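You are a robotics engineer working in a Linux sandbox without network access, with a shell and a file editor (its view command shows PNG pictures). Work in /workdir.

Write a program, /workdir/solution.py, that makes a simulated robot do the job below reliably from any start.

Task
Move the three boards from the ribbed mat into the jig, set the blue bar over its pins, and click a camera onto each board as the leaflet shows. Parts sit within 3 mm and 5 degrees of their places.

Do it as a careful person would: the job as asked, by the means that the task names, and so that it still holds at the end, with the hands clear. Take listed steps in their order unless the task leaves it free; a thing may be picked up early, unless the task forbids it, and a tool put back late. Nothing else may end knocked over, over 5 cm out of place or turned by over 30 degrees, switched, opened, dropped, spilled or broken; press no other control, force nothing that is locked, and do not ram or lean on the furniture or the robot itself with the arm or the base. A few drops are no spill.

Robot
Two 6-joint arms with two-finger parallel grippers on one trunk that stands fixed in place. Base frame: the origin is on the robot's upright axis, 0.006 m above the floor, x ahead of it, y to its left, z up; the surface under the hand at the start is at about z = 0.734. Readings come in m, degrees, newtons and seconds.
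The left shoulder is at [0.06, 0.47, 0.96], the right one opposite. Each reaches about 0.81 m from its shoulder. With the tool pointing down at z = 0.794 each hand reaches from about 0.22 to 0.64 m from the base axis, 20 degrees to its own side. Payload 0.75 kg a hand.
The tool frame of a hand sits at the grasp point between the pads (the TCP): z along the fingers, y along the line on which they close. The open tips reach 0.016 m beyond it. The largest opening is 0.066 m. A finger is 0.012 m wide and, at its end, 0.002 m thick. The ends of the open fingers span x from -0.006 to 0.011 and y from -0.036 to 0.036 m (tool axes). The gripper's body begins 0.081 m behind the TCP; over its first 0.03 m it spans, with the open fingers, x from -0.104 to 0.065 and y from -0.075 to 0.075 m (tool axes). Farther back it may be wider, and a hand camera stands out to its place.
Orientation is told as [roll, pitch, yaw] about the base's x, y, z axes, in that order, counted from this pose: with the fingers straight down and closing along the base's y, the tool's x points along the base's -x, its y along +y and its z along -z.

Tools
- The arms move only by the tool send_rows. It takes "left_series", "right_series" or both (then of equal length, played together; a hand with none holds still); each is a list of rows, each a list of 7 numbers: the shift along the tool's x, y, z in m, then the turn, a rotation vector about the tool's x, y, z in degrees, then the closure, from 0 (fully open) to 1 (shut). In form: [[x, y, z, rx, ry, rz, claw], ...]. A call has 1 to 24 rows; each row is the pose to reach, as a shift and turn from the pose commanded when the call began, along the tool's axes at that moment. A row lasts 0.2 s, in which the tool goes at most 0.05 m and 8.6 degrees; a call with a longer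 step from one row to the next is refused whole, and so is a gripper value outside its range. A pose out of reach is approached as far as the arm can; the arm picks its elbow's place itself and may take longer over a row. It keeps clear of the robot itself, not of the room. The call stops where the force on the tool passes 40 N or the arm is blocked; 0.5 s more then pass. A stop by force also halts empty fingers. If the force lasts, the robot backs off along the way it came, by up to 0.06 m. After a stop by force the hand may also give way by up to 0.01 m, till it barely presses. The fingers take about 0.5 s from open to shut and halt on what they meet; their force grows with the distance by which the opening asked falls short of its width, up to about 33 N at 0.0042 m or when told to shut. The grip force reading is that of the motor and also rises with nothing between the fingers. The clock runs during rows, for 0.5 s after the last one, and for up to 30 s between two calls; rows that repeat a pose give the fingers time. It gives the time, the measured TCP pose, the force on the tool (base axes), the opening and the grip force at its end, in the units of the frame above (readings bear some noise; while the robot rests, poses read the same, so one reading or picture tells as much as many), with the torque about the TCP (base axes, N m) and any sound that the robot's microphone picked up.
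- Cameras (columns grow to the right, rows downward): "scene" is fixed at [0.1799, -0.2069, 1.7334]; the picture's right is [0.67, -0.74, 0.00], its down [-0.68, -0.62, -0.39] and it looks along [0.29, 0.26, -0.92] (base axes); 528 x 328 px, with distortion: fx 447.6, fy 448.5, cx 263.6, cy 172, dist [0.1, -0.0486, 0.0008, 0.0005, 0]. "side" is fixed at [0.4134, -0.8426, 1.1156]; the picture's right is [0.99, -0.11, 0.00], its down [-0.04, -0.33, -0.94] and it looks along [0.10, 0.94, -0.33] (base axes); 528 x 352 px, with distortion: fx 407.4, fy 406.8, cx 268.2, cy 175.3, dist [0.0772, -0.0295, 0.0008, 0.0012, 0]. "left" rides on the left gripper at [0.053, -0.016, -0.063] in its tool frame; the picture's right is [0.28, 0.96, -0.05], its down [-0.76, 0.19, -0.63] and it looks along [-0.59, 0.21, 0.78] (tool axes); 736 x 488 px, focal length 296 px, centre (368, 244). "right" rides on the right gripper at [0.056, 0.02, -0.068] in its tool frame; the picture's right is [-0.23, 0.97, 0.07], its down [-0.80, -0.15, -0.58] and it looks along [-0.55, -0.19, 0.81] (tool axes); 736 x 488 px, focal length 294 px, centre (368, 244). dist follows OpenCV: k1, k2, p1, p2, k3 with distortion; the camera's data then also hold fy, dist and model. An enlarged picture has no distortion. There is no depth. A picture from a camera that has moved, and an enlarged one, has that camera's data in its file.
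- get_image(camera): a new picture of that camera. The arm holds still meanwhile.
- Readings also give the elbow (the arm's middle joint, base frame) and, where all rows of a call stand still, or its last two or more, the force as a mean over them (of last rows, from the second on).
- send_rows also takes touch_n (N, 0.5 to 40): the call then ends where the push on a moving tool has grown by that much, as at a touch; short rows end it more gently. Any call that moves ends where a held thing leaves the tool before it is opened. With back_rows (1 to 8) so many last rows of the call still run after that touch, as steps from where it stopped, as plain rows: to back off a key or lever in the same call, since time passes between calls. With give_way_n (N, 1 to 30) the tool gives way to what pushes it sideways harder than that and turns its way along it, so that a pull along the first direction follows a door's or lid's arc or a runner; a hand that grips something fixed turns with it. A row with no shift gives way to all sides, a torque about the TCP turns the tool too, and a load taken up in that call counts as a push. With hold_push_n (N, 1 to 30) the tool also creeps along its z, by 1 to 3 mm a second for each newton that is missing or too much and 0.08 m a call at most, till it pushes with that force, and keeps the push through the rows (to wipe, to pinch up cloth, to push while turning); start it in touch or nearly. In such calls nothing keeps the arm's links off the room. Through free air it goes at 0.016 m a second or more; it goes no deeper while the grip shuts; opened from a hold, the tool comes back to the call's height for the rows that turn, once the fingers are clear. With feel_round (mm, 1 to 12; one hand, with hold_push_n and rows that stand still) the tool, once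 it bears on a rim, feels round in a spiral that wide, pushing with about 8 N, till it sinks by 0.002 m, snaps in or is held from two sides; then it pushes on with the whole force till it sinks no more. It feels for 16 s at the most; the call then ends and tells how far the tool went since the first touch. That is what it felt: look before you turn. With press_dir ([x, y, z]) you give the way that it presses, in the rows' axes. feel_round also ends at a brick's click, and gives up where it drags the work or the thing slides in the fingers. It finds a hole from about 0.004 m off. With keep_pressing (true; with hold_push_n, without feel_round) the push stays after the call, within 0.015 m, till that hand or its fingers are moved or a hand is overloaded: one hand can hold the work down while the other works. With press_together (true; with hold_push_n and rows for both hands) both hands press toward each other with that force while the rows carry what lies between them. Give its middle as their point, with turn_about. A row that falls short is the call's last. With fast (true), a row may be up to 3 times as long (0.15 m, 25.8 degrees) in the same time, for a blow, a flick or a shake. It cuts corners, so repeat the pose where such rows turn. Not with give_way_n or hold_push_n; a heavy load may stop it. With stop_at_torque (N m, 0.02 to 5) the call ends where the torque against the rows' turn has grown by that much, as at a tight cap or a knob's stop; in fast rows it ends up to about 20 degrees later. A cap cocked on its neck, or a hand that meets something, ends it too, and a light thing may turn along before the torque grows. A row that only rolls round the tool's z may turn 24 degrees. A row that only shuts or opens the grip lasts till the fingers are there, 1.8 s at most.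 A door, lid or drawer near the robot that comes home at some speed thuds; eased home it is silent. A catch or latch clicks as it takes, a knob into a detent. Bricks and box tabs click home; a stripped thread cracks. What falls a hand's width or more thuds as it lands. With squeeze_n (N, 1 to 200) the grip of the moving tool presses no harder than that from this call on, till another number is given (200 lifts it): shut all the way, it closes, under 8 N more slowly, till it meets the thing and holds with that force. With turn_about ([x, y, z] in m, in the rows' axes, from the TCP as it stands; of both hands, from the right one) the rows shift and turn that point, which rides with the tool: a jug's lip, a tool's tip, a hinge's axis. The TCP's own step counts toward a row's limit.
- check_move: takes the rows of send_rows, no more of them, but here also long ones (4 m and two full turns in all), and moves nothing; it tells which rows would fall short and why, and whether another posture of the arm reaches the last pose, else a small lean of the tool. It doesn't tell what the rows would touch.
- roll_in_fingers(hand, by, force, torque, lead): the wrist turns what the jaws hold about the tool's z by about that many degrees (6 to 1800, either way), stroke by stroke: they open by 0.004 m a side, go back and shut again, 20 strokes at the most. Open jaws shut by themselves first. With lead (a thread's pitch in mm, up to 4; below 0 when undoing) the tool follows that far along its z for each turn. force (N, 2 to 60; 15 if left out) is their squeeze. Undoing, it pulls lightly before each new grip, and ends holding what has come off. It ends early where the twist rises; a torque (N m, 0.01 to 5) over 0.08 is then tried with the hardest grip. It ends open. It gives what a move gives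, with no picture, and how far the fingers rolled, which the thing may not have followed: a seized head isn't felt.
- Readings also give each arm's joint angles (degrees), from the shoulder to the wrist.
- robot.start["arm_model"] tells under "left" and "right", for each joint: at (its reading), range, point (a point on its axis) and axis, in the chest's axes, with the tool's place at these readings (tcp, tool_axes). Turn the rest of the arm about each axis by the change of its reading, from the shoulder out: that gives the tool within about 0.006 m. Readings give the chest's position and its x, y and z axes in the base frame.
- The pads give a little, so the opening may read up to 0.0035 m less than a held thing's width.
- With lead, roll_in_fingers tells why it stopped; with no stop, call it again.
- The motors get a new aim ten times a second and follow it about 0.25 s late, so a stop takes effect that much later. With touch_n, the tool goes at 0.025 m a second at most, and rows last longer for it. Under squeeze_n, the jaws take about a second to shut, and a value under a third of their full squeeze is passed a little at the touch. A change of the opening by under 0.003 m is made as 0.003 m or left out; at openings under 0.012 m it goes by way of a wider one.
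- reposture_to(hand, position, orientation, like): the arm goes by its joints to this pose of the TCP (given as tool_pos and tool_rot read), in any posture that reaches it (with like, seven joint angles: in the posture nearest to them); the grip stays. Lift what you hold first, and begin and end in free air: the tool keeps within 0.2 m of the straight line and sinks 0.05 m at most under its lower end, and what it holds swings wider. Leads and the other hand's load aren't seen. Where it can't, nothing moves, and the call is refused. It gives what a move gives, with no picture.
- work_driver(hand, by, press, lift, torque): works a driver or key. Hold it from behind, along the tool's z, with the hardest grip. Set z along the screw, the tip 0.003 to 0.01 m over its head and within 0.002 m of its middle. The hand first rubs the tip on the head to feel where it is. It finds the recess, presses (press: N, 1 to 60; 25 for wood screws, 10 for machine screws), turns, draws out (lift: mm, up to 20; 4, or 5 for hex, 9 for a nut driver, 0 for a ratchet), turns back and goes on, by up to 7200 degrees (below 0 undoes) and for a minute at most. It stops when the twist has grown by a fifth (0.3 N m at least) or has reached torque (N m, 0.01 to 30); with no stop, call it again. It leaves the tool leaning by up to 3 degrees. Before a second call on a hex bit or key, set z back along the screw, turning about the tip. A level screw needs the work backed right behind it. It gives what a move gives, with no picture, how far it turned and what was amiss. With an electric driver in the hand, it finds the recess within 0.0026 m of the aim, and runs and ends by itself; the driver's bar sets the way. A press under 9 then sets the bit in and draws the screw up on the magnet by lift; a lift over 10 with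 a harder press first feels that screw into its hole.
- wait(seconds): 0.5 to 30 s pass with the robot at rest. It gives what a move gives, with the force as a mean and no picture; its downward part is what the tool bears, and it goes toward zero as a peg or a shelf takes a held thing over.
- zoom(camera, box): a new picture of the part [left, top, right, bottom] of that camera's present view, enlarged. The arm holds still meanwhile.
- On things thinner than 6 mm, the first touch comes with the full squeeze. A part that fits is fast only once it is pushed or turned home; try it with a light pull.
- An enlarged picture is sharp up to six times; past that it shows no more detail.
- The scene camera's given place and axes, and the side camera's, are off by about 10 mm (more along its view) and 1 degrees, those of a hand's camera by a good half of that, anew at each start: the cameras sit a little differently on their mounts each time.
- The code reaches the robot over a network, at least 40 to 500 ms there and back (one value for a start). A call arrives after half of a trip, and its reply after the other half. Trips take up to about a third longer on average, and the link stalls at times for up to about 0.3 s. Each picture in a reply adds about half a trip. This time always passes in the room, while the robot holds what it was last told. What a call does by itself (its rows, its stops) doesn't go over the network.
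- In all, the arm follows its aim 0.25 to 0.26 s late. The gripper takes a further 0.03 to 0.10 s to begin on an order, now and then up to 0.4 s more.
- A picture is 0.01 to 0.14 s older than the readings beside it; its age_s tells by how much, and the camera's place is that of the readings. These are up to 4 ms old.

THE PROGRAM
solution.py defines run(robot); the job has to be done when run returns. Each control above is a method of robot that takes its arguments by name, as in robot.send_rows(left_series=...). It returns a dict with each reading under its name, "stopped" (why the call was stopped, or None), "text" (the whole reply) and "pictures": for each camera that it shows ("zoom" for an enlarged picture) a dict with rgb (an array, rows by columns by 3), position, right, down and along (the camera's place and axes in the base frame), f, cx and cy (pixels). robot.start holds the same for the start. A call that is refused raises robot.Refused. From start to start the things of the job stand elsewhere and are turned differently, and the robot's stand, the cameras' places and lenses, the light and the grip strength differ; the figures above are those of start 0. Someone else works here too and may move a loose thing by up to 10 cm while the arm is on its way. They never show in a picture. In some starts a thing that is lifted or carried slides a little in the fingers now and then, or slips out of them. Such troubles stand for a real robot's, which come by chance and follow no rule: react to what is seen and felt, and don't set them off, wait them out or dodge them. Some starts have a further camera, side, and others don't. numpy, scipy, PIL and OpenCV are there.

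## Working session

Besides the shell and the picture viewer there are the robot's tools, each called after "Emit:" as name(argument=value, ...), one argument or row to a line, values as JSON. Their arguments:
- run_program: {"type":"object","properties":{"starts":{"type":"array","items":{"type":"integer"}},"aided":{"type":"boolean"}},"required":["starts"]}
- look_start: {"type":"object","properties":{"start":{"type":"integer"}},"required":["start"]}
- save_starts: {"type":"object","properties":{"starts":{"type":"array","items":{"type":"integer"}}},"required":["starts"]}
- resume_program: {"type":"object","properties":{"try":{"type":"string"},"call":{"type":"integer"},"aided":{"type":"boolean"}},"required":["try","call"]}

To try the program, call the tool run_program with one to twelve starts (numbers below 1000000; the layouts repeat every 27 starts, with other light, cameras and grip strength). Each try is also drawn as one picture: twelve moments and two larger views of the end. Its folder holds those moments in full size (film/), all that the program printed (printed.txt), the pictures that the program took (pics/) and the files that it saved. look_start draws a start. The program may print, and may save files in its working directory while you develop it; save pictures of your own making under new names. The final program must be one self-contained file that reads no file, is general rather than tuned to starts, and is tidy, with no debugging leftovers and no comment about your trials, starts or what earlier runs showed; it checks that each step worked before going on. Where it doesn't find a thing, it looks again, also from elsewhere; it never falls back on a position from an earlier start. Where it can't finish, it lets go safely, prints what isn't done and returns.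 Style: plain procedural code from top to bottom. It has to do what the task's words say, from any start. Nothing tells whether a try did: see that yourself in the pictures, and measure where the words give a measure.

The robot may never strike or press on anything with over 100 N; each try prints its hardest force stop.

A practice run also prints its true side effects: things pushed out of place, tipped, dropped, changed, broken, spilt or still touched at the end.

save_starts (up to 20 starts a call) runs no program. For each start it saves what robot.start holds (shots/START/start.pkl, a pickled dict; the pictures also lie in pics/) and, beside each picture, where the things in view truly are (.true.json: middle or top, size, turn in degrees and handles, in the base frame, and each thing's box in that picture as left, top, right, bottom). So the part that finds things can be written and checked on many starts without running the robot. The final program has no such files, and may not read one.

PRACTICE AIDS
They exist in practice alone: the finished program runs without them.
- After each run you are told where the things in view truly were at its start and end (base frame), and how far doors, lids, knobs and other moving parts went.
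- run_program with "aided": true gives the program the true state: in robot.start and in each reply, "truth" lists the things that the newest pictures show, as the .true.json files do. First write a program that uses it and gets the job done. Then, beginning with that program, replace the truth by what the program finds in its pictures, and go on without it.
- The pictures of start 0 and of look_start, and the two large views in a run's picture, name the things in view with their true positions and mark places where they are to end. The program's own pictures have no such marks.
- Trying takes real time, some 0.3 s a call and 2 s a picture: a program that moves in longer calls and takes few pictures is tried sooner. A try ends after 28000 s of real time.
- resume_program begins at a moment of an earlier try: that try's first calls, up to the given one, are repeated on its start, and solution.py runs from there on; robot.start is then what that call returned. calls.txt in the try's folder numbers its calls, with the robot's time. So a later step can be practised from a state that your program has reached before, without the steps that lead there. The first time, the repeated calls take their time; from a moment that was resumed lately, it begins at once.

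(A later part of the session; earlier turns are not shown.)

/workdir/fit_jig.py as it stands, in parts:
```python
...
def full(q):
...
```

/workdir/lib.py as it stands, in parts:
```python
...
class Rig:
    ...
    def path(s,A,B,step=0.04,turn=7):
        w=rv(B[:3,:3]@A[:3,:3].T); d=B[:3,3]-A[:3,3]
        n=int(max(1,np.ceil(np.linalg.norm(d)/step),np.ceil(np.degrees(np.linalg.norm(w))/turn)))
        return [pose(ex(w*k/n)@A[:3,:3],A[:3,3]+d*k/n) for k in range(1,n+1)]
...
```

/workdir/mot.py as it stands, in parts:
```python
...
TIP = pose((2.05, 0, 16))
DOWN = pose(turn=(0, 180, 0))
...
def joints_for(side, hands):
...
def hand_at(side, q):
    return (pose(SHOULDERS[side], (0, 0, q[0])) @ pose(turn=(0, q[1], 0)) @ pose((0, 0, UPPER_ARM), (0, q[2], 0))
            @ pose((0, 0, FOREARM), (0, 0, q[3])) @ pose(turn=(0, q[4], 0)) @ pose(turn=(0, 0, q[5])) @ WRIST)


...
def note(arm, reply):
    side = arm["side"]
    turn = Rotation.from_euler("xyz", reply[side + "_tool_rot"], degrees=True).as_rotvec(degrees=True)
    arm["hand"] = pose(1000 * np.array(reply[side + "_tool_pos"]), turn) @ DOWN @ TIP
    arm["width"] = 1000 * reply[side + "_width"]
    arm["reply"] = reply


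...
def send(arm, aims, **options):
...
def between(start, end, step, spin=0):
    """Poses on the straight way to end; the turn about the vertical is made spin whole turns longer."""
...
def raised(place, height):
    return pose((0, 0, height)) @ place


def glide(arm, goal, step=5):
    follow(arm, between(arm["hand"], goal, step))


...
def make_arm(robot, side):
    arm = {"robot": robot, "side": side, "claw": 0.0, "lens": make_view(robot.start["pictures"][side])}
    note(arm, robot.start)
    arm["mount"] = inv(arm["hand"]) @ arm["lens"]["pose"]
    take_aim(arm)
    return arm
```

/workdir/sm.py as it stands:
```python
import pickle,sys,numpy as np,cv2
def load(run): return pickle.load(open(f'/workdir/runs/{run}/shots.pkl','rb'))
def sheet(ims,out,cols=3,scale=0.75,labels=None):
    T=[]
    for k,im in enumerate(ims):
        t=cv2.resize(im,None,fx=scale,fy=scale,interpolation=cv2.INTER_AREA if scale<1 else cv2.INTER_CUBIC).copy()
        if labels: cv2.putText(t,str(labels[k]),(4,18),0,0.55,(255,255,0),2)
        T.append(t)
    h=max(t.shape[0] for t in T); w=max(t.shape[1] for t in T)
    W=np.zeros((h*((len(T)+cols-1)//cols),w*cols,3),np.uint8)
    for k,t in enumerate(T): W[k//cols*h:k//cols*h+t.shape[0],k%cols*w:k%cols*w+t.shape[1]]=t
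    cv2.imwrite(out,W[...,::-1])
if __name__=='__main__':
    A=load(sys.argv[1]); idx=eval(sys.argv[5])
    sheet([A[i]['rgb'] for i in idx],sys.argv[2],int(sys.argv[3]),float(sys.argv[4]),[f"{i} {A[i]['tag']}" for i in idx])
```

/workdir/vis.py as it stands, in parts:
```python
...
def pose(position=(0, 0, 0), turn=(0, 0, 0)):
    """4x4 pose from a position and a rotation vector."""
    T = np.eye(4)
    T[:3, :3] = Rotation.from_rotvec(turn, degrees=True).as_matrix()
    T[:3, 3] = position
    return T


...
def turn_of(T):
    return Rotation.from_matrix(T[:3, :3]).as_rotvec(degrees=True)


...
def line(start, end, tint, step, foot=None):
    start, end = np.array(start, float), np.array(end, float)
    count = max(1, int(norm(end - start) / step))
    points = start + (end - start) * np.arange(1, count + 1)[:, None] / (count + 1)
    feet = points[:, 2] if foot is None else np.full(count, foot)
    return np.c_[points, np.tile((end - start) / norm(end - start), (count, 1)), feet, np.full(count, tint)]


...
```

```bash
cd /workdir && head -12 runs/013_start0/printed.txt | cut -c1-200 && cat > solution.py <<'EOF'
import sys,pickle; sys.path.insert(0,'/workdir')
from mot import *
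def run(robot):
    log=[]; rng=np.random.default_rng(1)
    def at(x,y,z,yaw=0,lean=0): return pose((x,y,z),(0,0,yaw))@pose(turn=(0,-lean,0))@DOWN
    arms={s:make_arm(robot,s) for s in ('left','right')}
    for s,k in (('left',1),('right',-1)):
        glide(arms[s],at(300,520*k,950),30)
    for s,k in (('left',1),('right',-1)):
        a=arms[s]
        for j,T in enumerate((at(450,300*k,850,0,0),at(550,200*k,850,0,15),at(590,70*k,850,-20*k,32))):
          glide(a,T,30)
          for i in range(24):
            G=pose(rng.normal(size=3)*(6 if i<14 else 1.5))@T
            q0=joints_for(s,a['hand'][None])[0]; glide(a,G)
            log.append(dict(side=s,j=j,q0=q0,goal=G,aim=a['aim'],hand=a['hand'],ja=a['reply'][s+'_joint angles'],f=a['reply'][s+'_contact_force']))
        glide(a,at(300,520*k,950),30)
    pickle.dump(log,open('log.pkl','wb'))
EOF
```

```text
left [ 0.   -0.39 -0.05 -0.02 -0.06 -0.  ] [[-51.07  24.65  71.12   0.03  86.02 -50.95]] [51.1, 13.4, 0.0, 82.4, 0.0, 86.0, 50.9]
0.9691011235955056 [-0.41 -0.34 -2.99] [-0.13  0.14  0.61]
right [-0.07 -0.26 -0.17  0.04  0.01  0.03] [[40.12 17.5  82.64 -0.07 81.49 39.92]] [40.1, 6.3, 0.0, 93.8, 0.0, 81.5, 39.9]
1.0 [-1.06  2.82 11.11] [0.24 0.26 0.69]
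[76.96] [-1.43  1.96 -3.19] [-0.   -0.63 -0.7  -0.02  0.05  0.03]
[35.3] [-0.15  0.41 -3.77] [-0.02 -0.99 -0.55 -0.01 -0.23  0.06]
[12.37] [-0.56 -1.34 -2.33] [ 0.06 -1.24 -0.37 -0.02 -0.34  0.16]
spare [64.02] [1.94 0.99 0.53] [-0.04 -1.23 -0.34 -0.07 -0.17 -0.09]
   [ 0.79  0.56 -0.08] [ 0.12 -0.1  -0.29] [-0.11 -1.22 -0.39 -0.02 -0.04 -0.01]
   [-1.35  1.25  0.2 ] [-0.17  0.4   0.1 ] [-0.15 -1.17 -0.41  0.05 -0.31 -0.15]
   [ 0.19 -0.56  0.62] [ 0.2 -0.1  0. ] [-0.15 -1.12 -0.45  0.13 -0.21 -0.2 ]
   [-0.24  0.1   0.41] [ 0. -0.  0.] [-0.15 -1.07 -0.49  0.13 -0.22 -0.2 ]
```

Emit:
run_program(
  starts=[3,13],
)

```text
start 3: the program ran to its end; ended at 263 s after 156 calls; force stops 0; side effects: none; picture: runs/014_start3/film.png
truly, at the start (base frame, m): terminal board middle [0.49, 0.364, 0.757], turned -77.0 degrees; terminal board middle [0.506, 0.283, 0.757], turned 112.0 degrees; terminal board middle [0.564, 0.165, 0.757], turned 97.0 degrees; hold-down bar middle [0.355, -0.035, 0.746], turned 102.0 degrees; scanner camera module middle [0.481, -0.274, 0.755], turned -106.0 degrees; scanner camera module middle [0.466, -0.319, 0.755], turned -111.0 degrees; scanner camera module middle [0.533, -0.287, 0.755], turned -105.0 degrees; scanner camera module middle [0.514, -0.333, 0.755], turned 66.0 degrees; third receipt printer middle [0.469, 0.154, 0.762], turned to -12.9 degrees (shut 0.0, open 40.0); second receipt printer middle [0.417, 0.247, 0.762], turned to -12.9 degrees (shut 0.0, open 40.0); ribbed foam mat middle [0.551, 0.277, 0.745], turned -74.0 degrees; first receipt printer middle [0.582, 0.385, 0.769], turned to -0.0 degrees (shut 0.0, open 40.0); module rest middle [0.499, -0.303, 0.745], turned -108.0 degrees
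truly, at the end (base frame, m): terminal board middle [0.49, 0.364, 0.757], turned -77.0 degrees; terminal board middle [0.506, 0.283, 0.757], turned 112.0 degrees; terminal board middle [0.564, 0.165, 0.757], turned 97.0 degrees; hold-down bar middle [0.355, -0.035, 0.746], turned 102.0 degrees; scanner camera module middle [0.481, -0.274, 0.755], turned -106.0 degrees; scanner camera module middle [0.466, -0.319, 0.755], turned -111.0 degrees; scanner camera module middle [0.533, -0.287, 0.755], turned -105.0 degrees; scanner camera module middle [0.514, -0.333, 0.755], turned 66.0 degrees; second receipt printer middle [0.417, 0.247, 0.762], turned to -12.9 degrees (shut 0.0, open 40.0); first receipt printer middle [0.582, 0.385, 0.769], turned to -0.0 degrees (shut 0.0, open 40.0); module rest middle [0.499, -0.303, 0.745], turned -108.0 degrees; ribbed foam mat middle [0.551, 0.277, 0.745], turned -74.0 degrees; third receipt printer middle [0.469, 0.154, 0.762], turned to -12.9 degrees (shut 0.0, open 40.0)
truly, parts that move: third receipt printer turns from 0 (shut) to 40 (open) degrees: -12.9 at the start, -12.9 to -12.9 on the way, -12.9 at the end; second receipt printer turns from 0 (shut) to 40 (open) degrees: -12.9 at the start, -12.9 to -12.9 on the way, -12.9 at the end; first receipt printer turns from 0 (shut) to 40 (open) degrees: -0 at the start, -0 to -0 on the way, -0 at the end

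start 13: the program ran to its end; ended at 303 s after 156 calls; force stops 0; side effects: none; picture: runs/014_start13/film.png
truly, at the start (base frame, m): terminal board middle [0.431, 0.408, 0.754], turned 102.0 degrees; terminal board middle [0.494, 0.324, 0.754], turned 93.0 degrees; terminal board middle [0.504, 0.249, 0.754], turned -85.0 degrees; hold-down bar middle [0.329, -0.07, 0.743], turned -32.0 degrees; scanner camera module middle [0.44, -0.258, 0.752], turned -63.0 degrees; scanner camera module middle [0.435, -0.302, 0.752], turned 96.0 degrees; scanner camera module middle [0.492, -0.265, 0.752], turned -99.0 degrees; scanner camera module middle [0.482, -0.311, 0.752], turned -110.0 degrees; module rest middle [0.46, -0.284, 0.742], turned -99.0 degrees; second receipt printer middle [0.398, 0.321, 0.759], turned to -12.9 degrees (shut 0.0, open 40.0); first receipt printer middle [0.337, 0.388, 0.759], turned to -12.9 degrees (shut 0.0, open 40.0)
truly, at the end (base frame, m): terminal board middle [0.431, 0.408, 0.754], turned 102.0 degrees; terminal board middle [0.494, 0.324, 0.754], turned 93.0 degrees; terminal board middle [0.504, 0.249, 0.754], turned -85.0 degrees; hold-down bar middle [0.329, -0.07, 0.743], turned -32.0 degrees; scanner camera module middle [0.44, -0.258, 0.752], turned -63.0 degrees; scanner camera module middle [0.435, -0.302, 0.752], turned 96.0 degrees; scanner camera module middle [0.492, -0.265, 0.752], turned -99.0 degrees; scanner camera module middle [0.482, -0.311, 0.752], turned -110.0 degrees; first receipt printer middle [0.337, 0.388, 0.759], turned to -12.9 degrees (shut 0.0, open 40.0); second receipt printer middle [0.398, 0.321, 0.759], turned to -12.9 degrees (shut 0.0, open 40.0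); ribbed foam mat middle [0.505, 0.347, 0.742], turned -72.0 degrees; module rest middle [0.46, -0.284, 0.742], turned -99.0 degrees; third receipt printer middle [0.598, 0.257, 0.767], turned to 0.0 degrees (shut 0.0, open 40.0)
truly, parts that move: second receipt printer turns from 0 (shut) to 40 (open) degrees: -12.9 at the start, -12.9 to -12.9 on the way, -12.9 at the end; first receipt printer turns from 0 (shut) to 40 (open) degrees: -12.9 at the start, -12.9 to -12.9 on the way, -12.9 at the end; third receipt printer turns from 0 (shut) to 40 (open) degrees: 0 at the start, 0 to 0 on the way, 0 at the end
```

```bash
cd /workdir && cat > t.py <<'EOF'
import pickle
from mot import *
W=np.full((6*170,6*260,3),255,np.uint8)
for r,(run) in enumerate(('014_start3',)):
    L=pickle.load(open(f'runs/{run}/log.pkl','rb'))
    for g,(s,j) in enumerate([(s,j) for s in ('left','right') for j in range(3)]):
        E=[l for l in L if l['side']==s and l['j']==j]
        aim=joints_for(s,np.array([l['aim'] for l in E])); q=joints_for(s,np.array([l['hand'] for l in E])); q0=np.array([l['q0'] for l in E])
        ja=np.array([l['ja'] for l in E])
        for k in range(6):
            ox,oy=k*260+130,g*170+85
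            cv2.line(W,(ox-120,oy),(ox+120,oy),(180,)*3); cv2.line(W,(ox,oy-80),(ox,oy+80),(180,)*3)
            for t in (-2,-1,1,2): cv2.line(W,(ox-4,oy+t*30),(ox+4,oy+t*30),(100,)*3); cv2.line(W,(ox+t*40,oy-4),(ox+t*40,oy+4),(100,)*3)
            cv2.putText(W,f'{s[0]}{j} q{k}',(ox-125,oy-65),0,.45,(0,0,0))
            for d,e in zip((q-q0)[:,k],(aim-q)[:,k]): cv2.circle(W,(int(ox+np.clip(d,-3,3)*40),int(oy-e*30)),2,(0,0,200),-1)
cv2.imwrite('v/a.png',W)
EOF
python t.py
```

```text
(no output)
```

View /workdir/v/a.png

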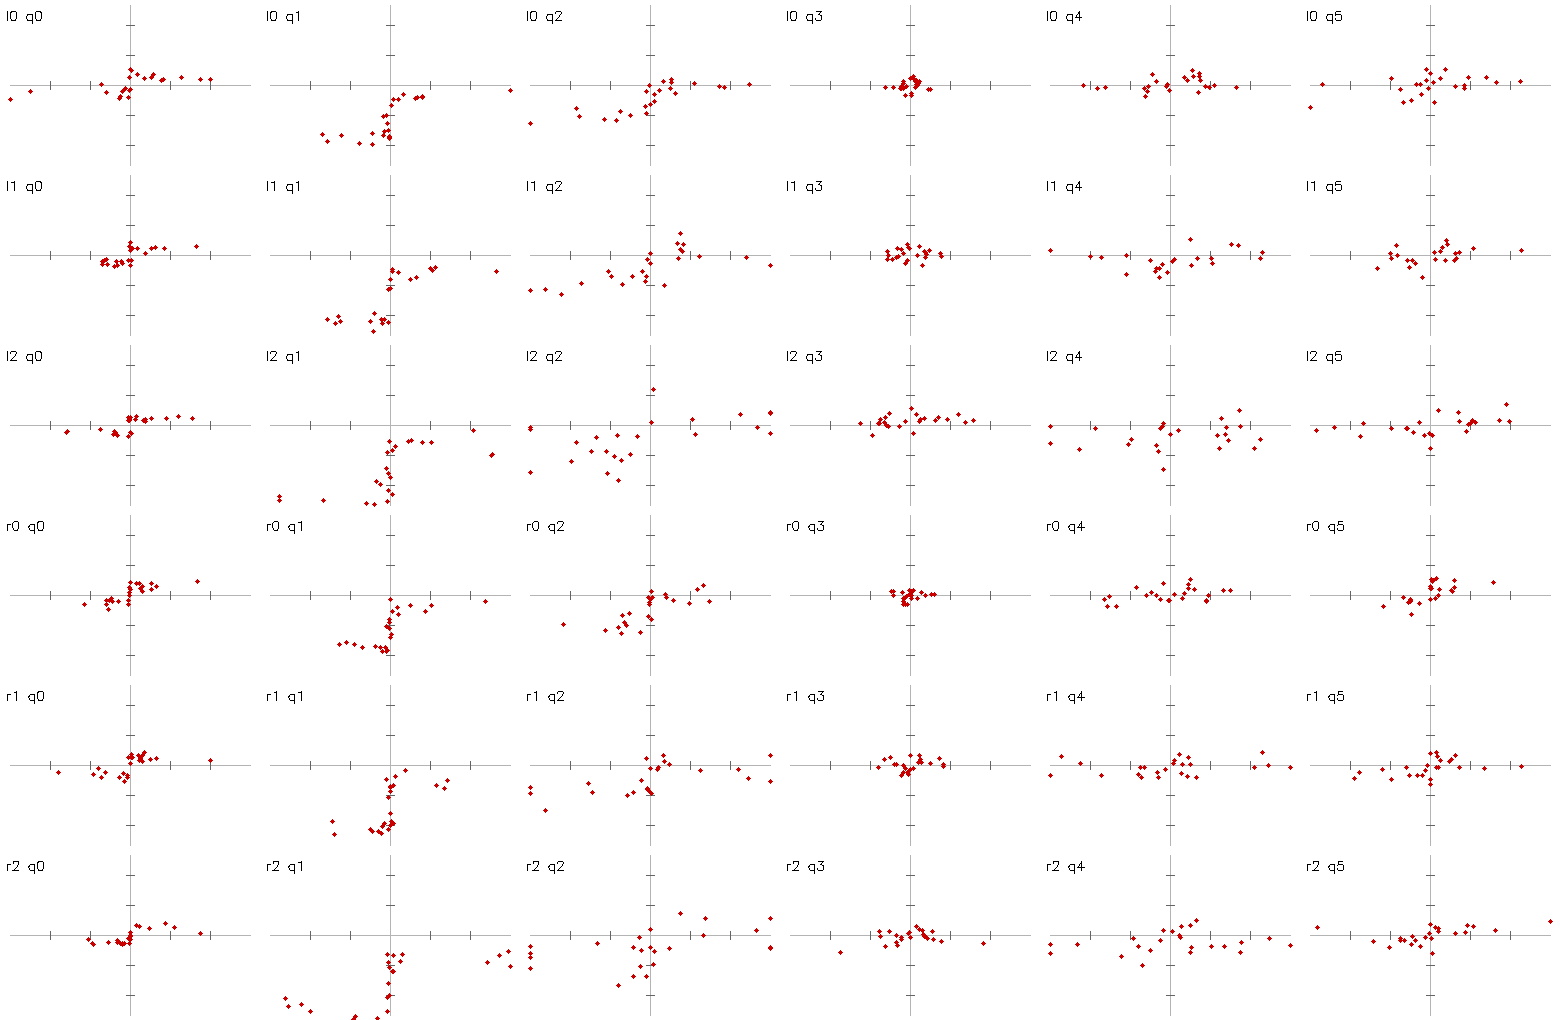

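```bash
cd /workdir && cat > t.py <<'EOF'
import pickle
from mot import *
np.set_printoptions(suppress=True,precision=2,linewidth=200)
def jq(s,ja):
    ja=np.array(ja); k=-1 if s=='left' else 1
    return np.c_[k*ja[:,0],ja[:,1]+11.3,ja[:,3]-11.3,ja[:,4],ja[:,5],k*ja[:,6]]
W=np.full((6*170,6*260,3),255,np.uint8)
for r,(run) in enumerate(('014_start3',)):
    L=pickle.load(open(f'runs/{run}/log.pkl','rb'))
    for g,(s,j) in enumerate([(s,j) for s in ('left','right') for j in range(3)]):
        E=[l for l in L if l['side']==s and l['j']==j]
        aim=joints_for(s,np.array([l['aim'] for l in E])); qq=joints_for(s,np.array([l['hand'] for l in E]))
        q=jq(s,[l['ja'] for l in E]); 
        if np.corrcoef(q[:,3],qq[:,3])[0,1]<0: q[:,3]*=-1; print('flip')
        print((q-qq).mean(0),(q-qq).std(0))
        for k in range(6):
            ox,oy=k*260+130,g*170+85
            cv2.line(W,(ox-120,oy),(ox+120,oy),(180,)*3); cv2.line(W,(ox,oy-80),(ox,oy+80),(180,)*3)
            for t in (-2,-1,1,2): cv2.line(W,(ox-4,oy+t*30),(ox+4,oy+t*30),(100,)*3); cv2.line(W,(ox+t*40,oy-4),(ox+t*40,oy+4),(100,)*3)
            cv2.putText(W,f'{s[0]}{j} q{k}',(ox-125,oy-65),0,.45,(0,0,0))
            for d,e in zip(np.diff(q[:,k]),(aim-q)[1:,k]): cv2.circle(W,(int(ox+np.clip(d,-3,3)*40),int(oy-e*30)),2,(0,0,200),-1)
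cv2.imwrite('v/a.png',W)
EOF
python t.py
```

```text
flip
[ 0.01  0.09 -0.08 -0.02  0.05  0.06] [0.03 0.04 0.05 0.04 0.07 0.05]
flip
[ 0.    0.08 -0.1  -0.04  0.05  0.07] [0.03 0.04 0.05 0.04 0.06 0.05]
flip
[-0.    0.06 -0.05 -0.03  0.03  0.07] [0.03 0.05 0.08 0.06 0.07 0.07]
[-0.01  0.09 -0.12  0.03  0.06 -0.06] [0.03 0.03 0.05 0.05 0.04 0.06]
[-0.01  0.07 -0.06  0.03  0.02 -0.06] [0.03 0.05 0.07 0.05 0.07 0.05]
[ 0.01  0.06 -0.04  0.03  0.02 -0.07] [0.03 0.04 0.07 0.07 0.07 0.08]
```

View /workdir/v/a.png

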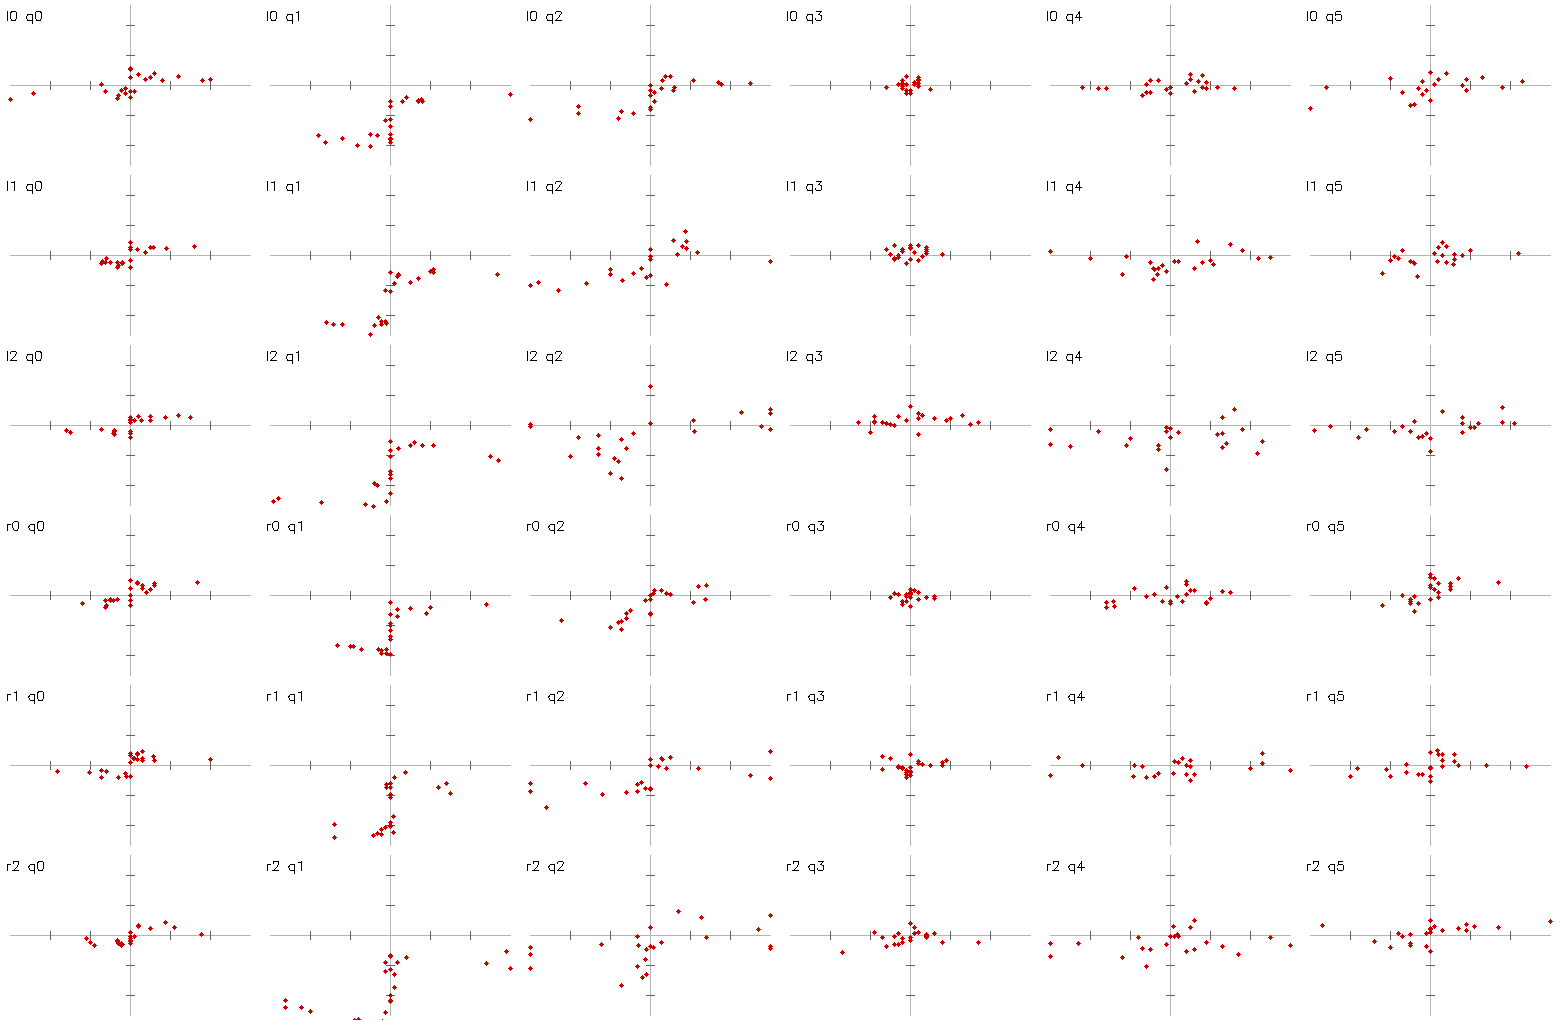

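```bash
cd /workdir && cat > t.py <<'EOF'
import pickle
from mot import *
np.set_printoptions(suppress=True,precision=2,linewidth=200)
for run in ('014_start3','014_start13'):
    L=pickle.load(open(f'runs/{run}/log.pkl','rb'))
    for g,(s,j) in enumerate([(s,j) for s in ('left','right') for j in range(3)]):
        E=[l for l in L if l['side']==s and l['j']==j]
        aim=joints_for(s,np.array([l['aim'] for l in E])); q=joints_for(s,np.array([l['hand'] for l in E])); q0=np.array([l['q0'] for l in E])
        d=q-q0; e=aim-q; thr=np.array([.07,.08,.15,.15,.15,.15])
        hi=np.array([np.median(e[d[:,k]>thr[k],k]) for k in range(6)]); lo=np.array([np.median(e[d[:,k]<-thr[k],k]) for k in range(6)])
        print(run,s,j,'q',q.mean(0)[1:3],'sag',(hi+lo)/2,'F',(hi-lo)/2)
        if run=='014_start3' and g in (1,):
          for i in range(1,len(E)):
            eff=q[i]+np.where(d[i]>thr,hi,np.where(d[i]<-thr,lo,np.clip(e[i],lo,hi)))
            H=hand_at(s,eff); A=E[i]['aim']; P=E[i-1]['aim']
            print('   ',(abs(d[i])>thr).astype(int),'step',(A-P)[:3,3],turn_of(A@inv(P)),'res',(H-A)[:3,3],turn_of(H@inv(A)))
EOF
python t.py
```

```text
014_start3 left 0 q [33.21 86.8 ] sag [-0.01 -1.04 -0.53 -0.03  0.02 -0.01] F [0.22 0.62 0.51 0.04 0.12 0.15]
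014_start3 left 1 q [49.33 60.57] sag [-0.01 -1.38 -0.46  0.   -0.25 -0.03] F [0.23 0.81 0.5  0.03 0.14 0.15]
    [0 1 1 1 1 0] step [  8.95  -6.64 -17.16] [ 0.39  1.08 -0.24] res [ 0.96 -0.66 -0.56] [-0.21 -0.37 -0.11]
    [1 1 0 0 1 1] step [-7.2  -1.61 21.75] [-0.16 -0.56  0.16] res [ 1.12 -0.83  0.03] [-0.34 -0.22 -0.04]
    [1 1 1 1 1 1] step [  3.65  -7.55 -17.65] [ 0.18  0.12 -0.12] res [-0.89 -1.06  0.37] [-0.26  0.14  0.24]
    [1 1 1 1 1 1] step [ 6.89 18.2   9.52] [-0.36 -0.52 -0.06] res [ 0.08 -0.84 -0.41] [-0.12 -0.18 -0.09]
    [1 1 1 0 1 1] step [-9.07 -3.7   7.54] [0.2  0.2  0.13] res [-0.02  0.07 -0.31] [-0.02  0.23 -0.32]
    [0 1 1 1 1 1] step [  8.79   1.31 -10.5 ] [0.   0.1  0.58] res [ 1.03 -0.78 -0.12] [ 0.03 -0.17 -0.1 ]
    [0 1 1 1 1 1] step [-6.93  4.88 -6.58] [-0.43 -0.3  -0.02] res [-0.08 -1.    0.77] [-0.06 -0.5   0.07]
    [1 0 1 1 1 1] step [-2.54 -9.85 -2.86] [ 0.56  1.06 -1.06] res [ 0.06 -0.1   0.37] [-0.02 -0.08  0.26]
    [1 0 1 1 1 1] step [ 3.7  -4.21 12.99] [ 0.11 -0.25 -0.11] res [-0.1  -0.06 -0.08] [-0.12 -0.04 -0.03]
    [1 1 1 0 1 1] step [ 0.38 11.98 10.09] [-0.39 -0.89  0.69] res [ 0.93 -1.36 -0.14] [-0.04  0.16 -0.19]
    [1 1 1 1 1 1] step [  0.12 -13.38 -22.88] [ 0.13  0.4  -0.02] res [-3.48  2.36 -4.5 ] [ 0.28  0.55 -0.22]
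    [1 1 1 1 1 1] step [9.34 8.46 2.89] [0.2  0.61 0.19] res [ 0.08  0.03 -0.55] [-0.16 -0.17  0.05]
    [1 1 1 1 1 1] step [-11.46  -3.99  17.73] [-0.17 -0.71 -0.21] res [-0.65 -0.21 -0.29] [-0.08  0.1   0.14]
    [1 0 1 1 1 1] step [ 2.02  4.63 -4.8 ] [-0.28 -0.29 -0.12] res [ 0.3  -0.73  1.02] [-0.09  0.07 -0.13]
    [1 1 0 1 0 1] step [-1.62 -5.15  3.62] [-0.02 -0.17  0.15] res [-0.05 -0.19  0.26] [-0.07 -0.03  0.19]
    [0 1 0 0 1 1] step [  3.32   1.86 -14.09] [ 0.17  0.74 -0.19] res [ 0.05  0.49 -0.21] [ 0.19 -0.05  0.11]
    [1 1 1 1 1 1] step [-1.31  7.06  8.32] [-0.3  -0.4   0.12] res [ 0.57 -0.95  0.83] [-0.13  0.    0.03]
    [1 1 1 1 1 1] step [-5.22 -5.86  1.2 ] [ 0.19 -0.25 -0.08] res [ 0.67 -1.3   0.42] [-0.1  -0.26 -0.09]
    [0 0 1 1 1 1] step [ 1.51  0.98 -4.77] [0.28 1.   0.01] res [ 1.25 -0.31  1.45] [-0.05 -0.25  0.07]
    [1 0 1 1 1 0] step [3.85 1.91 1.43] [-0.21 -0.7   0.36] res [2.67 0.77 2.45] [-0.13 -0.34  0.17]
    [1 0 0 0 0 1] step [-6.86 -5.81 -6.73] [ 0.08  0.75 -0.31] res [0.4  1.86 0.03] [0.22 0.07 0.1 ]
    [0 1 0 1 0 1] step [ 2.97 -1.14  1.24] [ 0.16 -0.18 -0.49] res [ 0.06  0.34 -0.31] [-0.19  0.14  0.19]
    [0 1 1 1 1 1] step [5.23 5.4  1.27] [ 0.26 -0.19  0.35] res [ 0.64 -0.56 -0.31] [ 0.11  0.08 -0.25]
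014_start3 left 2 q [60.84 43.8 ] sag [-0.01 -1.51 -0.35  0.11 -0.44  0.01] F [0.22 0.93 0.53 0.07 0.11 0.12]
014_start3 right 0 q [33.28 87.09] sag [ 0.04 -1.04 -0.55 -0.01  0.06 -0.02] F [0.25 0.66 0.47 0.01 0.1  0.23]
014_start3 right 1 q [48.92 61.05] sag [-0.05 -1.43 -0.51  0.05 -0.15 -0.12] F [0.26 0.75 0.4  0.04 0.13 0.23]
014_start3 right 2 q [61.31 43.01] sag [-0.01 -1.66 -0.27 -0.06 -0.3  -0.  ] F [0.27 0.88 0.34 0.05 0.04 0.18]
014_start13 left 0 q [33.2  86.82] sag [ 0.   -1.02 -0.54 -0.01 -0.01 -0.03] F [0.23 0.61 0.42 0.03 0.12 0.22]
014_start13 left 1 q [49.32 60.58] sag [-0.03 -1.32 -0.56  0.1  -0.    0.09] F [0.22 0.79 0.56 0.05 0.09 0.17]
014_start13 left 2 q [60.82 43.91] sag [ 0.02 -1.37 -0.75  0.06 -0.03  0.08] F [ 0.26  0.8   0.42 -0.01  0.01  0.18]
014_start13 right 0 q [33.27 87.1 ] sag [ 0.08 -1.   -0.45  0.09  0.03  0.08] F [0.3  0.59 0.48 0.04 0.08 0.28]
014_start13 right 1 q [48.9  61.07] sag [ 0.02 -1.29 -0.43  0.   -0.23 -0.04] F [0.33 0.75 0.45 0.07 0.05 0.21]
014_start13 right 2 q [61.28 43.04] sag [ 0.06 -1.48 -0.56 -0.16 -0.27  0.04] F [0.36 0.91 0.55 0.04 0.06 0.14]
```

```bash
cd /workdir && cat > solution.py <<'EOF'
import sys,pickle; sys.path.insert(0,'/workdir')
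from mot import *
def repost(a,T):
    t=T@inv(TIP); e=Rotation.from_matrix((t@inv(DOWN))[:3,:3]).as_euler('xyz',degrees=True)
    note(a,a['robot'].reposture_to(hand=a['side'],position=(t[:3,3]/1000).tolist(),orientation=e.tolist(),like=list(a['reply'][a['side']+'_joint angles']))); a['aim']=T
def run(robot):
    log=[]
    def at(x,y,z,yaw=0,lean=0): return pose((x,y,z),(0,0,yaw))@pose(turn=(0,-lean,0))@DOWN
    arms={s:make_arm(robot,s) for s in ('left','right')}
    a=arms['left']; T=at(550,200,880,0,15); glide(a,T,30)
    def rec(tag): log.append(dict(tag=tag,aim=a['aim'],hand=a['hand'],ja=a['reply']['left_joint angles'],t=a['reply']['time']))
    for s in (.02,.1,.3,1):
        for i in range(8):
            send(a,[raised(a['aim'],-s)]*4); rec(f'step{s}')
    A=T; B=pose((6,-8,-15))@T
    for i in range(6):
        send(a,[A]*4); rec('rowsA'); send(a,[B]*4); rec('rowsB')
    for i in range(6):
        repost(a,A); rec('repA'); repost(a,B); rec('repB')
    for i in range(6):
        send(a,[A]*3,touch_n=30); rec('touchA'); send(a,[B]*3,touch_n=30); rec('touchB')
    for i in range(6):
        send(a,between(B,A,1)+[A]*3); rec('slowA'); send(a,between(A,B,1)+[B]*3); rec('slowB')
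    pickle.dump(log,open('log.pkl','wb'))
EOF
```

```text
(no output)
```

Emit:
run_program(
  starts=[13],
)

```text
start 13: the program ran to its end; ended at 175 s after 83 calls; force stops 0; side effects: none; picture: runs/015_start13/film.png
truly, at the start (base frame, m): terminal board middle [0.431, 0.408, 0.754], turned 102.0 degrees; terminal board middle [0.494, 0.324, 0.754], turned 93.0 degrees; terminal board middle [0.504, 0.249, 0.754], turned -85.0 degrees; hold-down bar middle [0.329, -0.07, 0.743], turned -32.0 degrees; scanner camera module middle [0.44, -0.258, 0.752], turned -63.0 degrees; scanner camera module middle [0.435, -0.302, 0.752], turned 96.0 degrees; scanner camera module middle [0.492, -0.265, 0.752], turned -99.0 degrees; scanner camera module middle [0.482, -0.311, 0.752], turned -110.0 degrees; module rest middle [0.46, -0.284, 0.742], turned -99.0 degrees; second receipt printer middle [0.398, 0.321, 0.759], turned to -12.9 degrees (shut 0.0, open 40.0); first receipt printer middle [0.337, 0.388, 0.759], turned to -12.9 degrees (shut 0.0, open 40.0)
truly, at the end (base frame, m): terminal board middle [0.431, 0.408, 0.754], turned 102.0 degrees; terminal board middle [0.494, 0.324, 0.754], turned 93.0 degrees; terminal board middle [0.504, 0.249, 0.754], turned -85.0 degrees; hold-down bar middle [0.329, -0.07, 0.743], turned -32.0 degrees; scanner camera module middle [0.44, -0.258, 0.752], turned -63.0 degrees; scanner camera module middle [0.435, -0.302, 0.752], turned 96.0 degrees; scanner camera module middle [0.492, -0.265, 0.752], turned -99.0 degrees; scanner camera module middle [0.482, -0.311, 0.752], turned -110.0 degrees; third receipt printer middle [0.598, 0.257, 0.767], turned to 0.0 degrees (shut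 0.0, open 40.0); ribbed foam mat middle [0.505, 0.347, 0.742], turned -72.0 degrees; second receipt printer middle [0.398, 0.321, 0.759], turned to -12.9 degrees (shut 0.0, open 40.0); carton of card readers middle [0.805, 0.307, 0.817], turned -67.0 degrees; carton of shield cans middle [0.804, 0.311, 0.762], turned -62.0 degrees; first receipt printer middle [0.337, 0.388, 0.759], turned to -12.9 degrees (shut 0.0, open 40.0); camera leaflet middle [0.828, -0.02, 0.867], turned -88.0 degrees; module rest middle [0.46, -0.284, 0.742], turned -99.0 degrees
truly, parts that move: second receipt printer turns from 0 (shut) to 40 (open) degrees: -12.9 at the start, -12.9 to -12.9 on the way, -12.9 at the end; first receipt printer turns from 0 (shut) to 40 (open) degrees: -12.9 at the start, -12.9 to -12.9 on the way, -12.9 at the end; third receipt printer turns from 0 (shut) to 40 (open) degrees: 0 at the start, 0 to 0 on the way, 0 at the end
```

```bash
cd /workdir && cat > t.py <<'EOF'
import pickle,glob
from mot import *
np.set_printoptions(suppress=True,precision=2,linewidth=200)
L=pickle.load(open(sorted(glob.glob('runs/*/log.pkl'))[-1],'rb'))
for tag in dict.fromkeys(l['tag'] for l in L):
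    E=[l for l in L if l['tag']==tag]
    e=joints_for('left',np.array([l['aim'] for l in E]))-joints_for('left',np.array([l['hand'] for l in E]))
    print(tag,'e',e.mean(0),'sd',e.std(0),'pos sd',np.std([(l['hand']-l['aim'])[:3,3] for l in E],0),'dt',round((E[-1]['t']-E[0]['t'])/(len(E)-1),2))
    if tag.startswith('step'): print(np.array([l['ja'] for l in E]).T[[0,1,3,4,5,6]])
EOF
python t.py
```

```text
step0.02 e [ 0.18 -0.85 -0.34  0.04 -0.81  0.48] sd [0.   0.   0.   0.   0.01 0.  ] pos sd [0.   0.   0.05] dt 1.61
[[31.7 31.7 31.7 31.7 31.7 31.7 31.7 31.7]
 [36.9 36.9 36.9 36.9 36.9 36.9 36.9 36.9]
 [69.4 69.4 69.4 69.4 69.4 69.4 69.4 69.4]
 [-9.  -9.  -9.  -9.  -9.  -9.  -9.  -9. ]
 [62.8 62.8 62.8 62.8 62.8 62.8 62.8 62.8]
 [35.2 35.2 35.2 35.2 35.2 35.2 35.2 35.2]]
step0.1 e [ 0.17 -0.92 -0.18  0.04 -0.72  0.38] sd [0.01 0.01 0.04 0.   0.07 0.05] pos sd [0.39 0.19 0.3 ] dt 1.61
[[31.7 31.7 31.7 31.7 31.7 31.7 31.7 31.7]
 [37.  37.  37.  37.  37.  37.  37.  37. ]
 [69.4 69.4 69.4 69.4 69.4 69.4 69.4 69.4]
 [-9.  -9.  -9.1 -9.1 -9.1 -9.1 -9.1 -9.1]
 [62.7 62.7 62.5 62.5 62.5 62.5 62.5 62.5]
 [35.2 35.2 35.2 35.2 35.2 35.2 35.2 35.2]]
step0.3 e [ 0.17 -0.92 -0.04  0.03 -0.77  0.35] sd [0.   0.08 0.05 0.01 0.12 0.01] pos sd [0.33 0.25 0.65] dt 1.6
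[[31.7 31.7 31.7 31.7 31.7 31.7 31.7 31.7]
 [37.  37.  37.1 37.1 37.1 37.1 37.1 37.1]
 [69.4 69.4 69.4 69.4 69.4 69.4 69.4 69.4]
 [-9.1 -9.1 -9.1 -9.1 -9.1 -9.1 -9.1 -9.1]
 [62.5 62.5 62.5 62.5 62.5 62.2 62.2 62.2]
 [35.2 35.2 35.2 35.2 35.2 35.2 35.2 35.2]]
step1 e [ 0.16 -0.72  0.16 -0.   -0.56  0.21] sd [0.02 0.07 0.05 0.02 0.09 0.1 ] pos sd [0.26 0.15 0.72] dt 1.63
[[31.7 31.7 31.7 31.7 31.7 31.7 31.7 31.7]
 [37.1 37.1 37.1 37.2 37.2 37.3 37.3 37.3]
 [69.5 69.5 69.6 69.6 69.8 69.9 69.9 70. ]
 [-9.1 -9.1 -9.1 -9.1 -9.2 -9.2 -9.2 -9.2]
 [61.8 61.8 61.5 61.4 61.2 60.9 60.9 60.8]
 [35.2 35.2 35.2 35.2 35.2 35.2 35.2 35.2]]
rowsA e [ 0.17 -2.02 -0.18  0.03  0.06  0.33] sd [0.11 0.25 0.2  0.02 0.23 0.09] pos sd [0.63 1.48 1.48] dt 3.22
rowsB e [-0.17 -0.54 -1.03  0.18 -0.15 -0.13] sd [0.01 0.16 0.21 0.02 0.19 0.08] pos sd [0.48 0.3  0.44] dt 3.22
repA e [ 0.23 -2.07 -0.16 -0.03  0.22  0.43] sd [0.01 0.04 0.07 0.   0.04 0.  ] pos sd [0.14 0.14 0.16] dt 2.14
repB e [-0.17 -0.44 -1.18  0.14 -0.17 -0.12] sd [0.02 0.04 0.09 0.02 0.04 0.02] pos sd [0.26 0.21 0.21] dt 2.14
touchA e [ 0.17 -2.03 -0.18 -0.02  0.16  0.35] sd [0.07 0.1  0.21 0.03 0.14 0.12] pos sd [0.75 0.44 0.76] dt 3.86
touchB e [-0.23 -0.41 -1.19  0.18 -0.06 -0.15] sd [0.05 0.1  0.21 0.03 0.12 0.11] pos sd [0.56 0.44 0.36] dt 3.86
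slowA e [ 0.12 -2.07 -0.2   0.03  0.13  0.33] sd [0.03 0.05 0.12 0.04 0.04 0.06] pos sd [0.39 0.4  0.28] dt 10.42
slowB e [-0.25 -0.43 -1.15  0.16 -0.04 -0.12] sd [0.02 0.06 0.1  0.04 0.07 0.06] pos sd [0.23 0.18 0.23] dt 10.42
```

```bash
cd /workdir
cat > t.py <<'EOF'
import pickle
from sm import *
A=pickle.load(open('runs/013_start3/views.pkl','rb'))
sheet([a['rgb'] for a in A],'v/a.png',3,.75,[f"{i} {a['side']} {a['hand'][:3,3].round()}" for i,a in enumerate(A)])
EOF
python t.py
```

```text
(no output)
```

View /workdir/v/a.png

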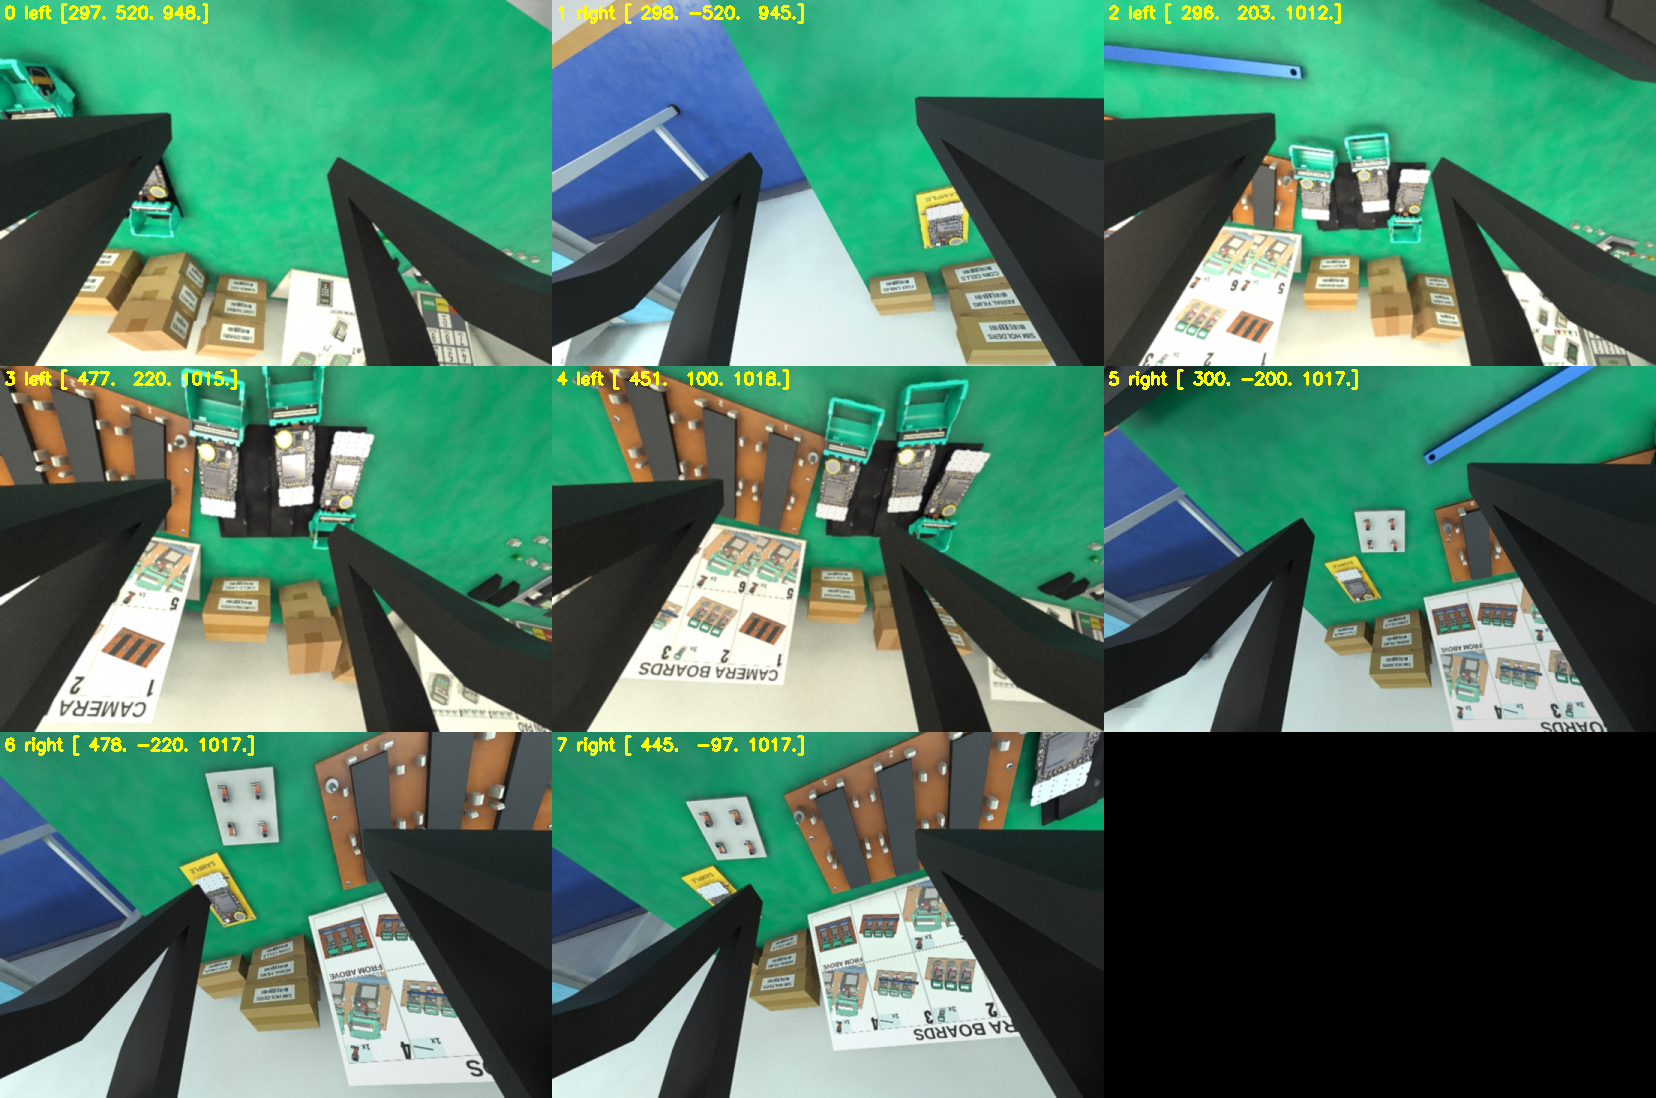

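```bash
cd /workdir && cat > t.py <<'EOF'
import pickle,glob
from sm import *
ims=[];lab=[]
for i in list(range(30))+[54,55,1000,1001]:
    s=pickle.load(open(f'shots/{i}/start.pkl','rb')); p=s['pictures']['scene']; ims.append(cv2.resize(p['rgb'],(280,190),interpolation=cv2.INTER_AREA)); lab.append(f"{i} {np.round(p['position'],1)}")
sheet(ims,'v/a.png',6,1,lab)
EOF
python t.py
```

```text
(no output)
```

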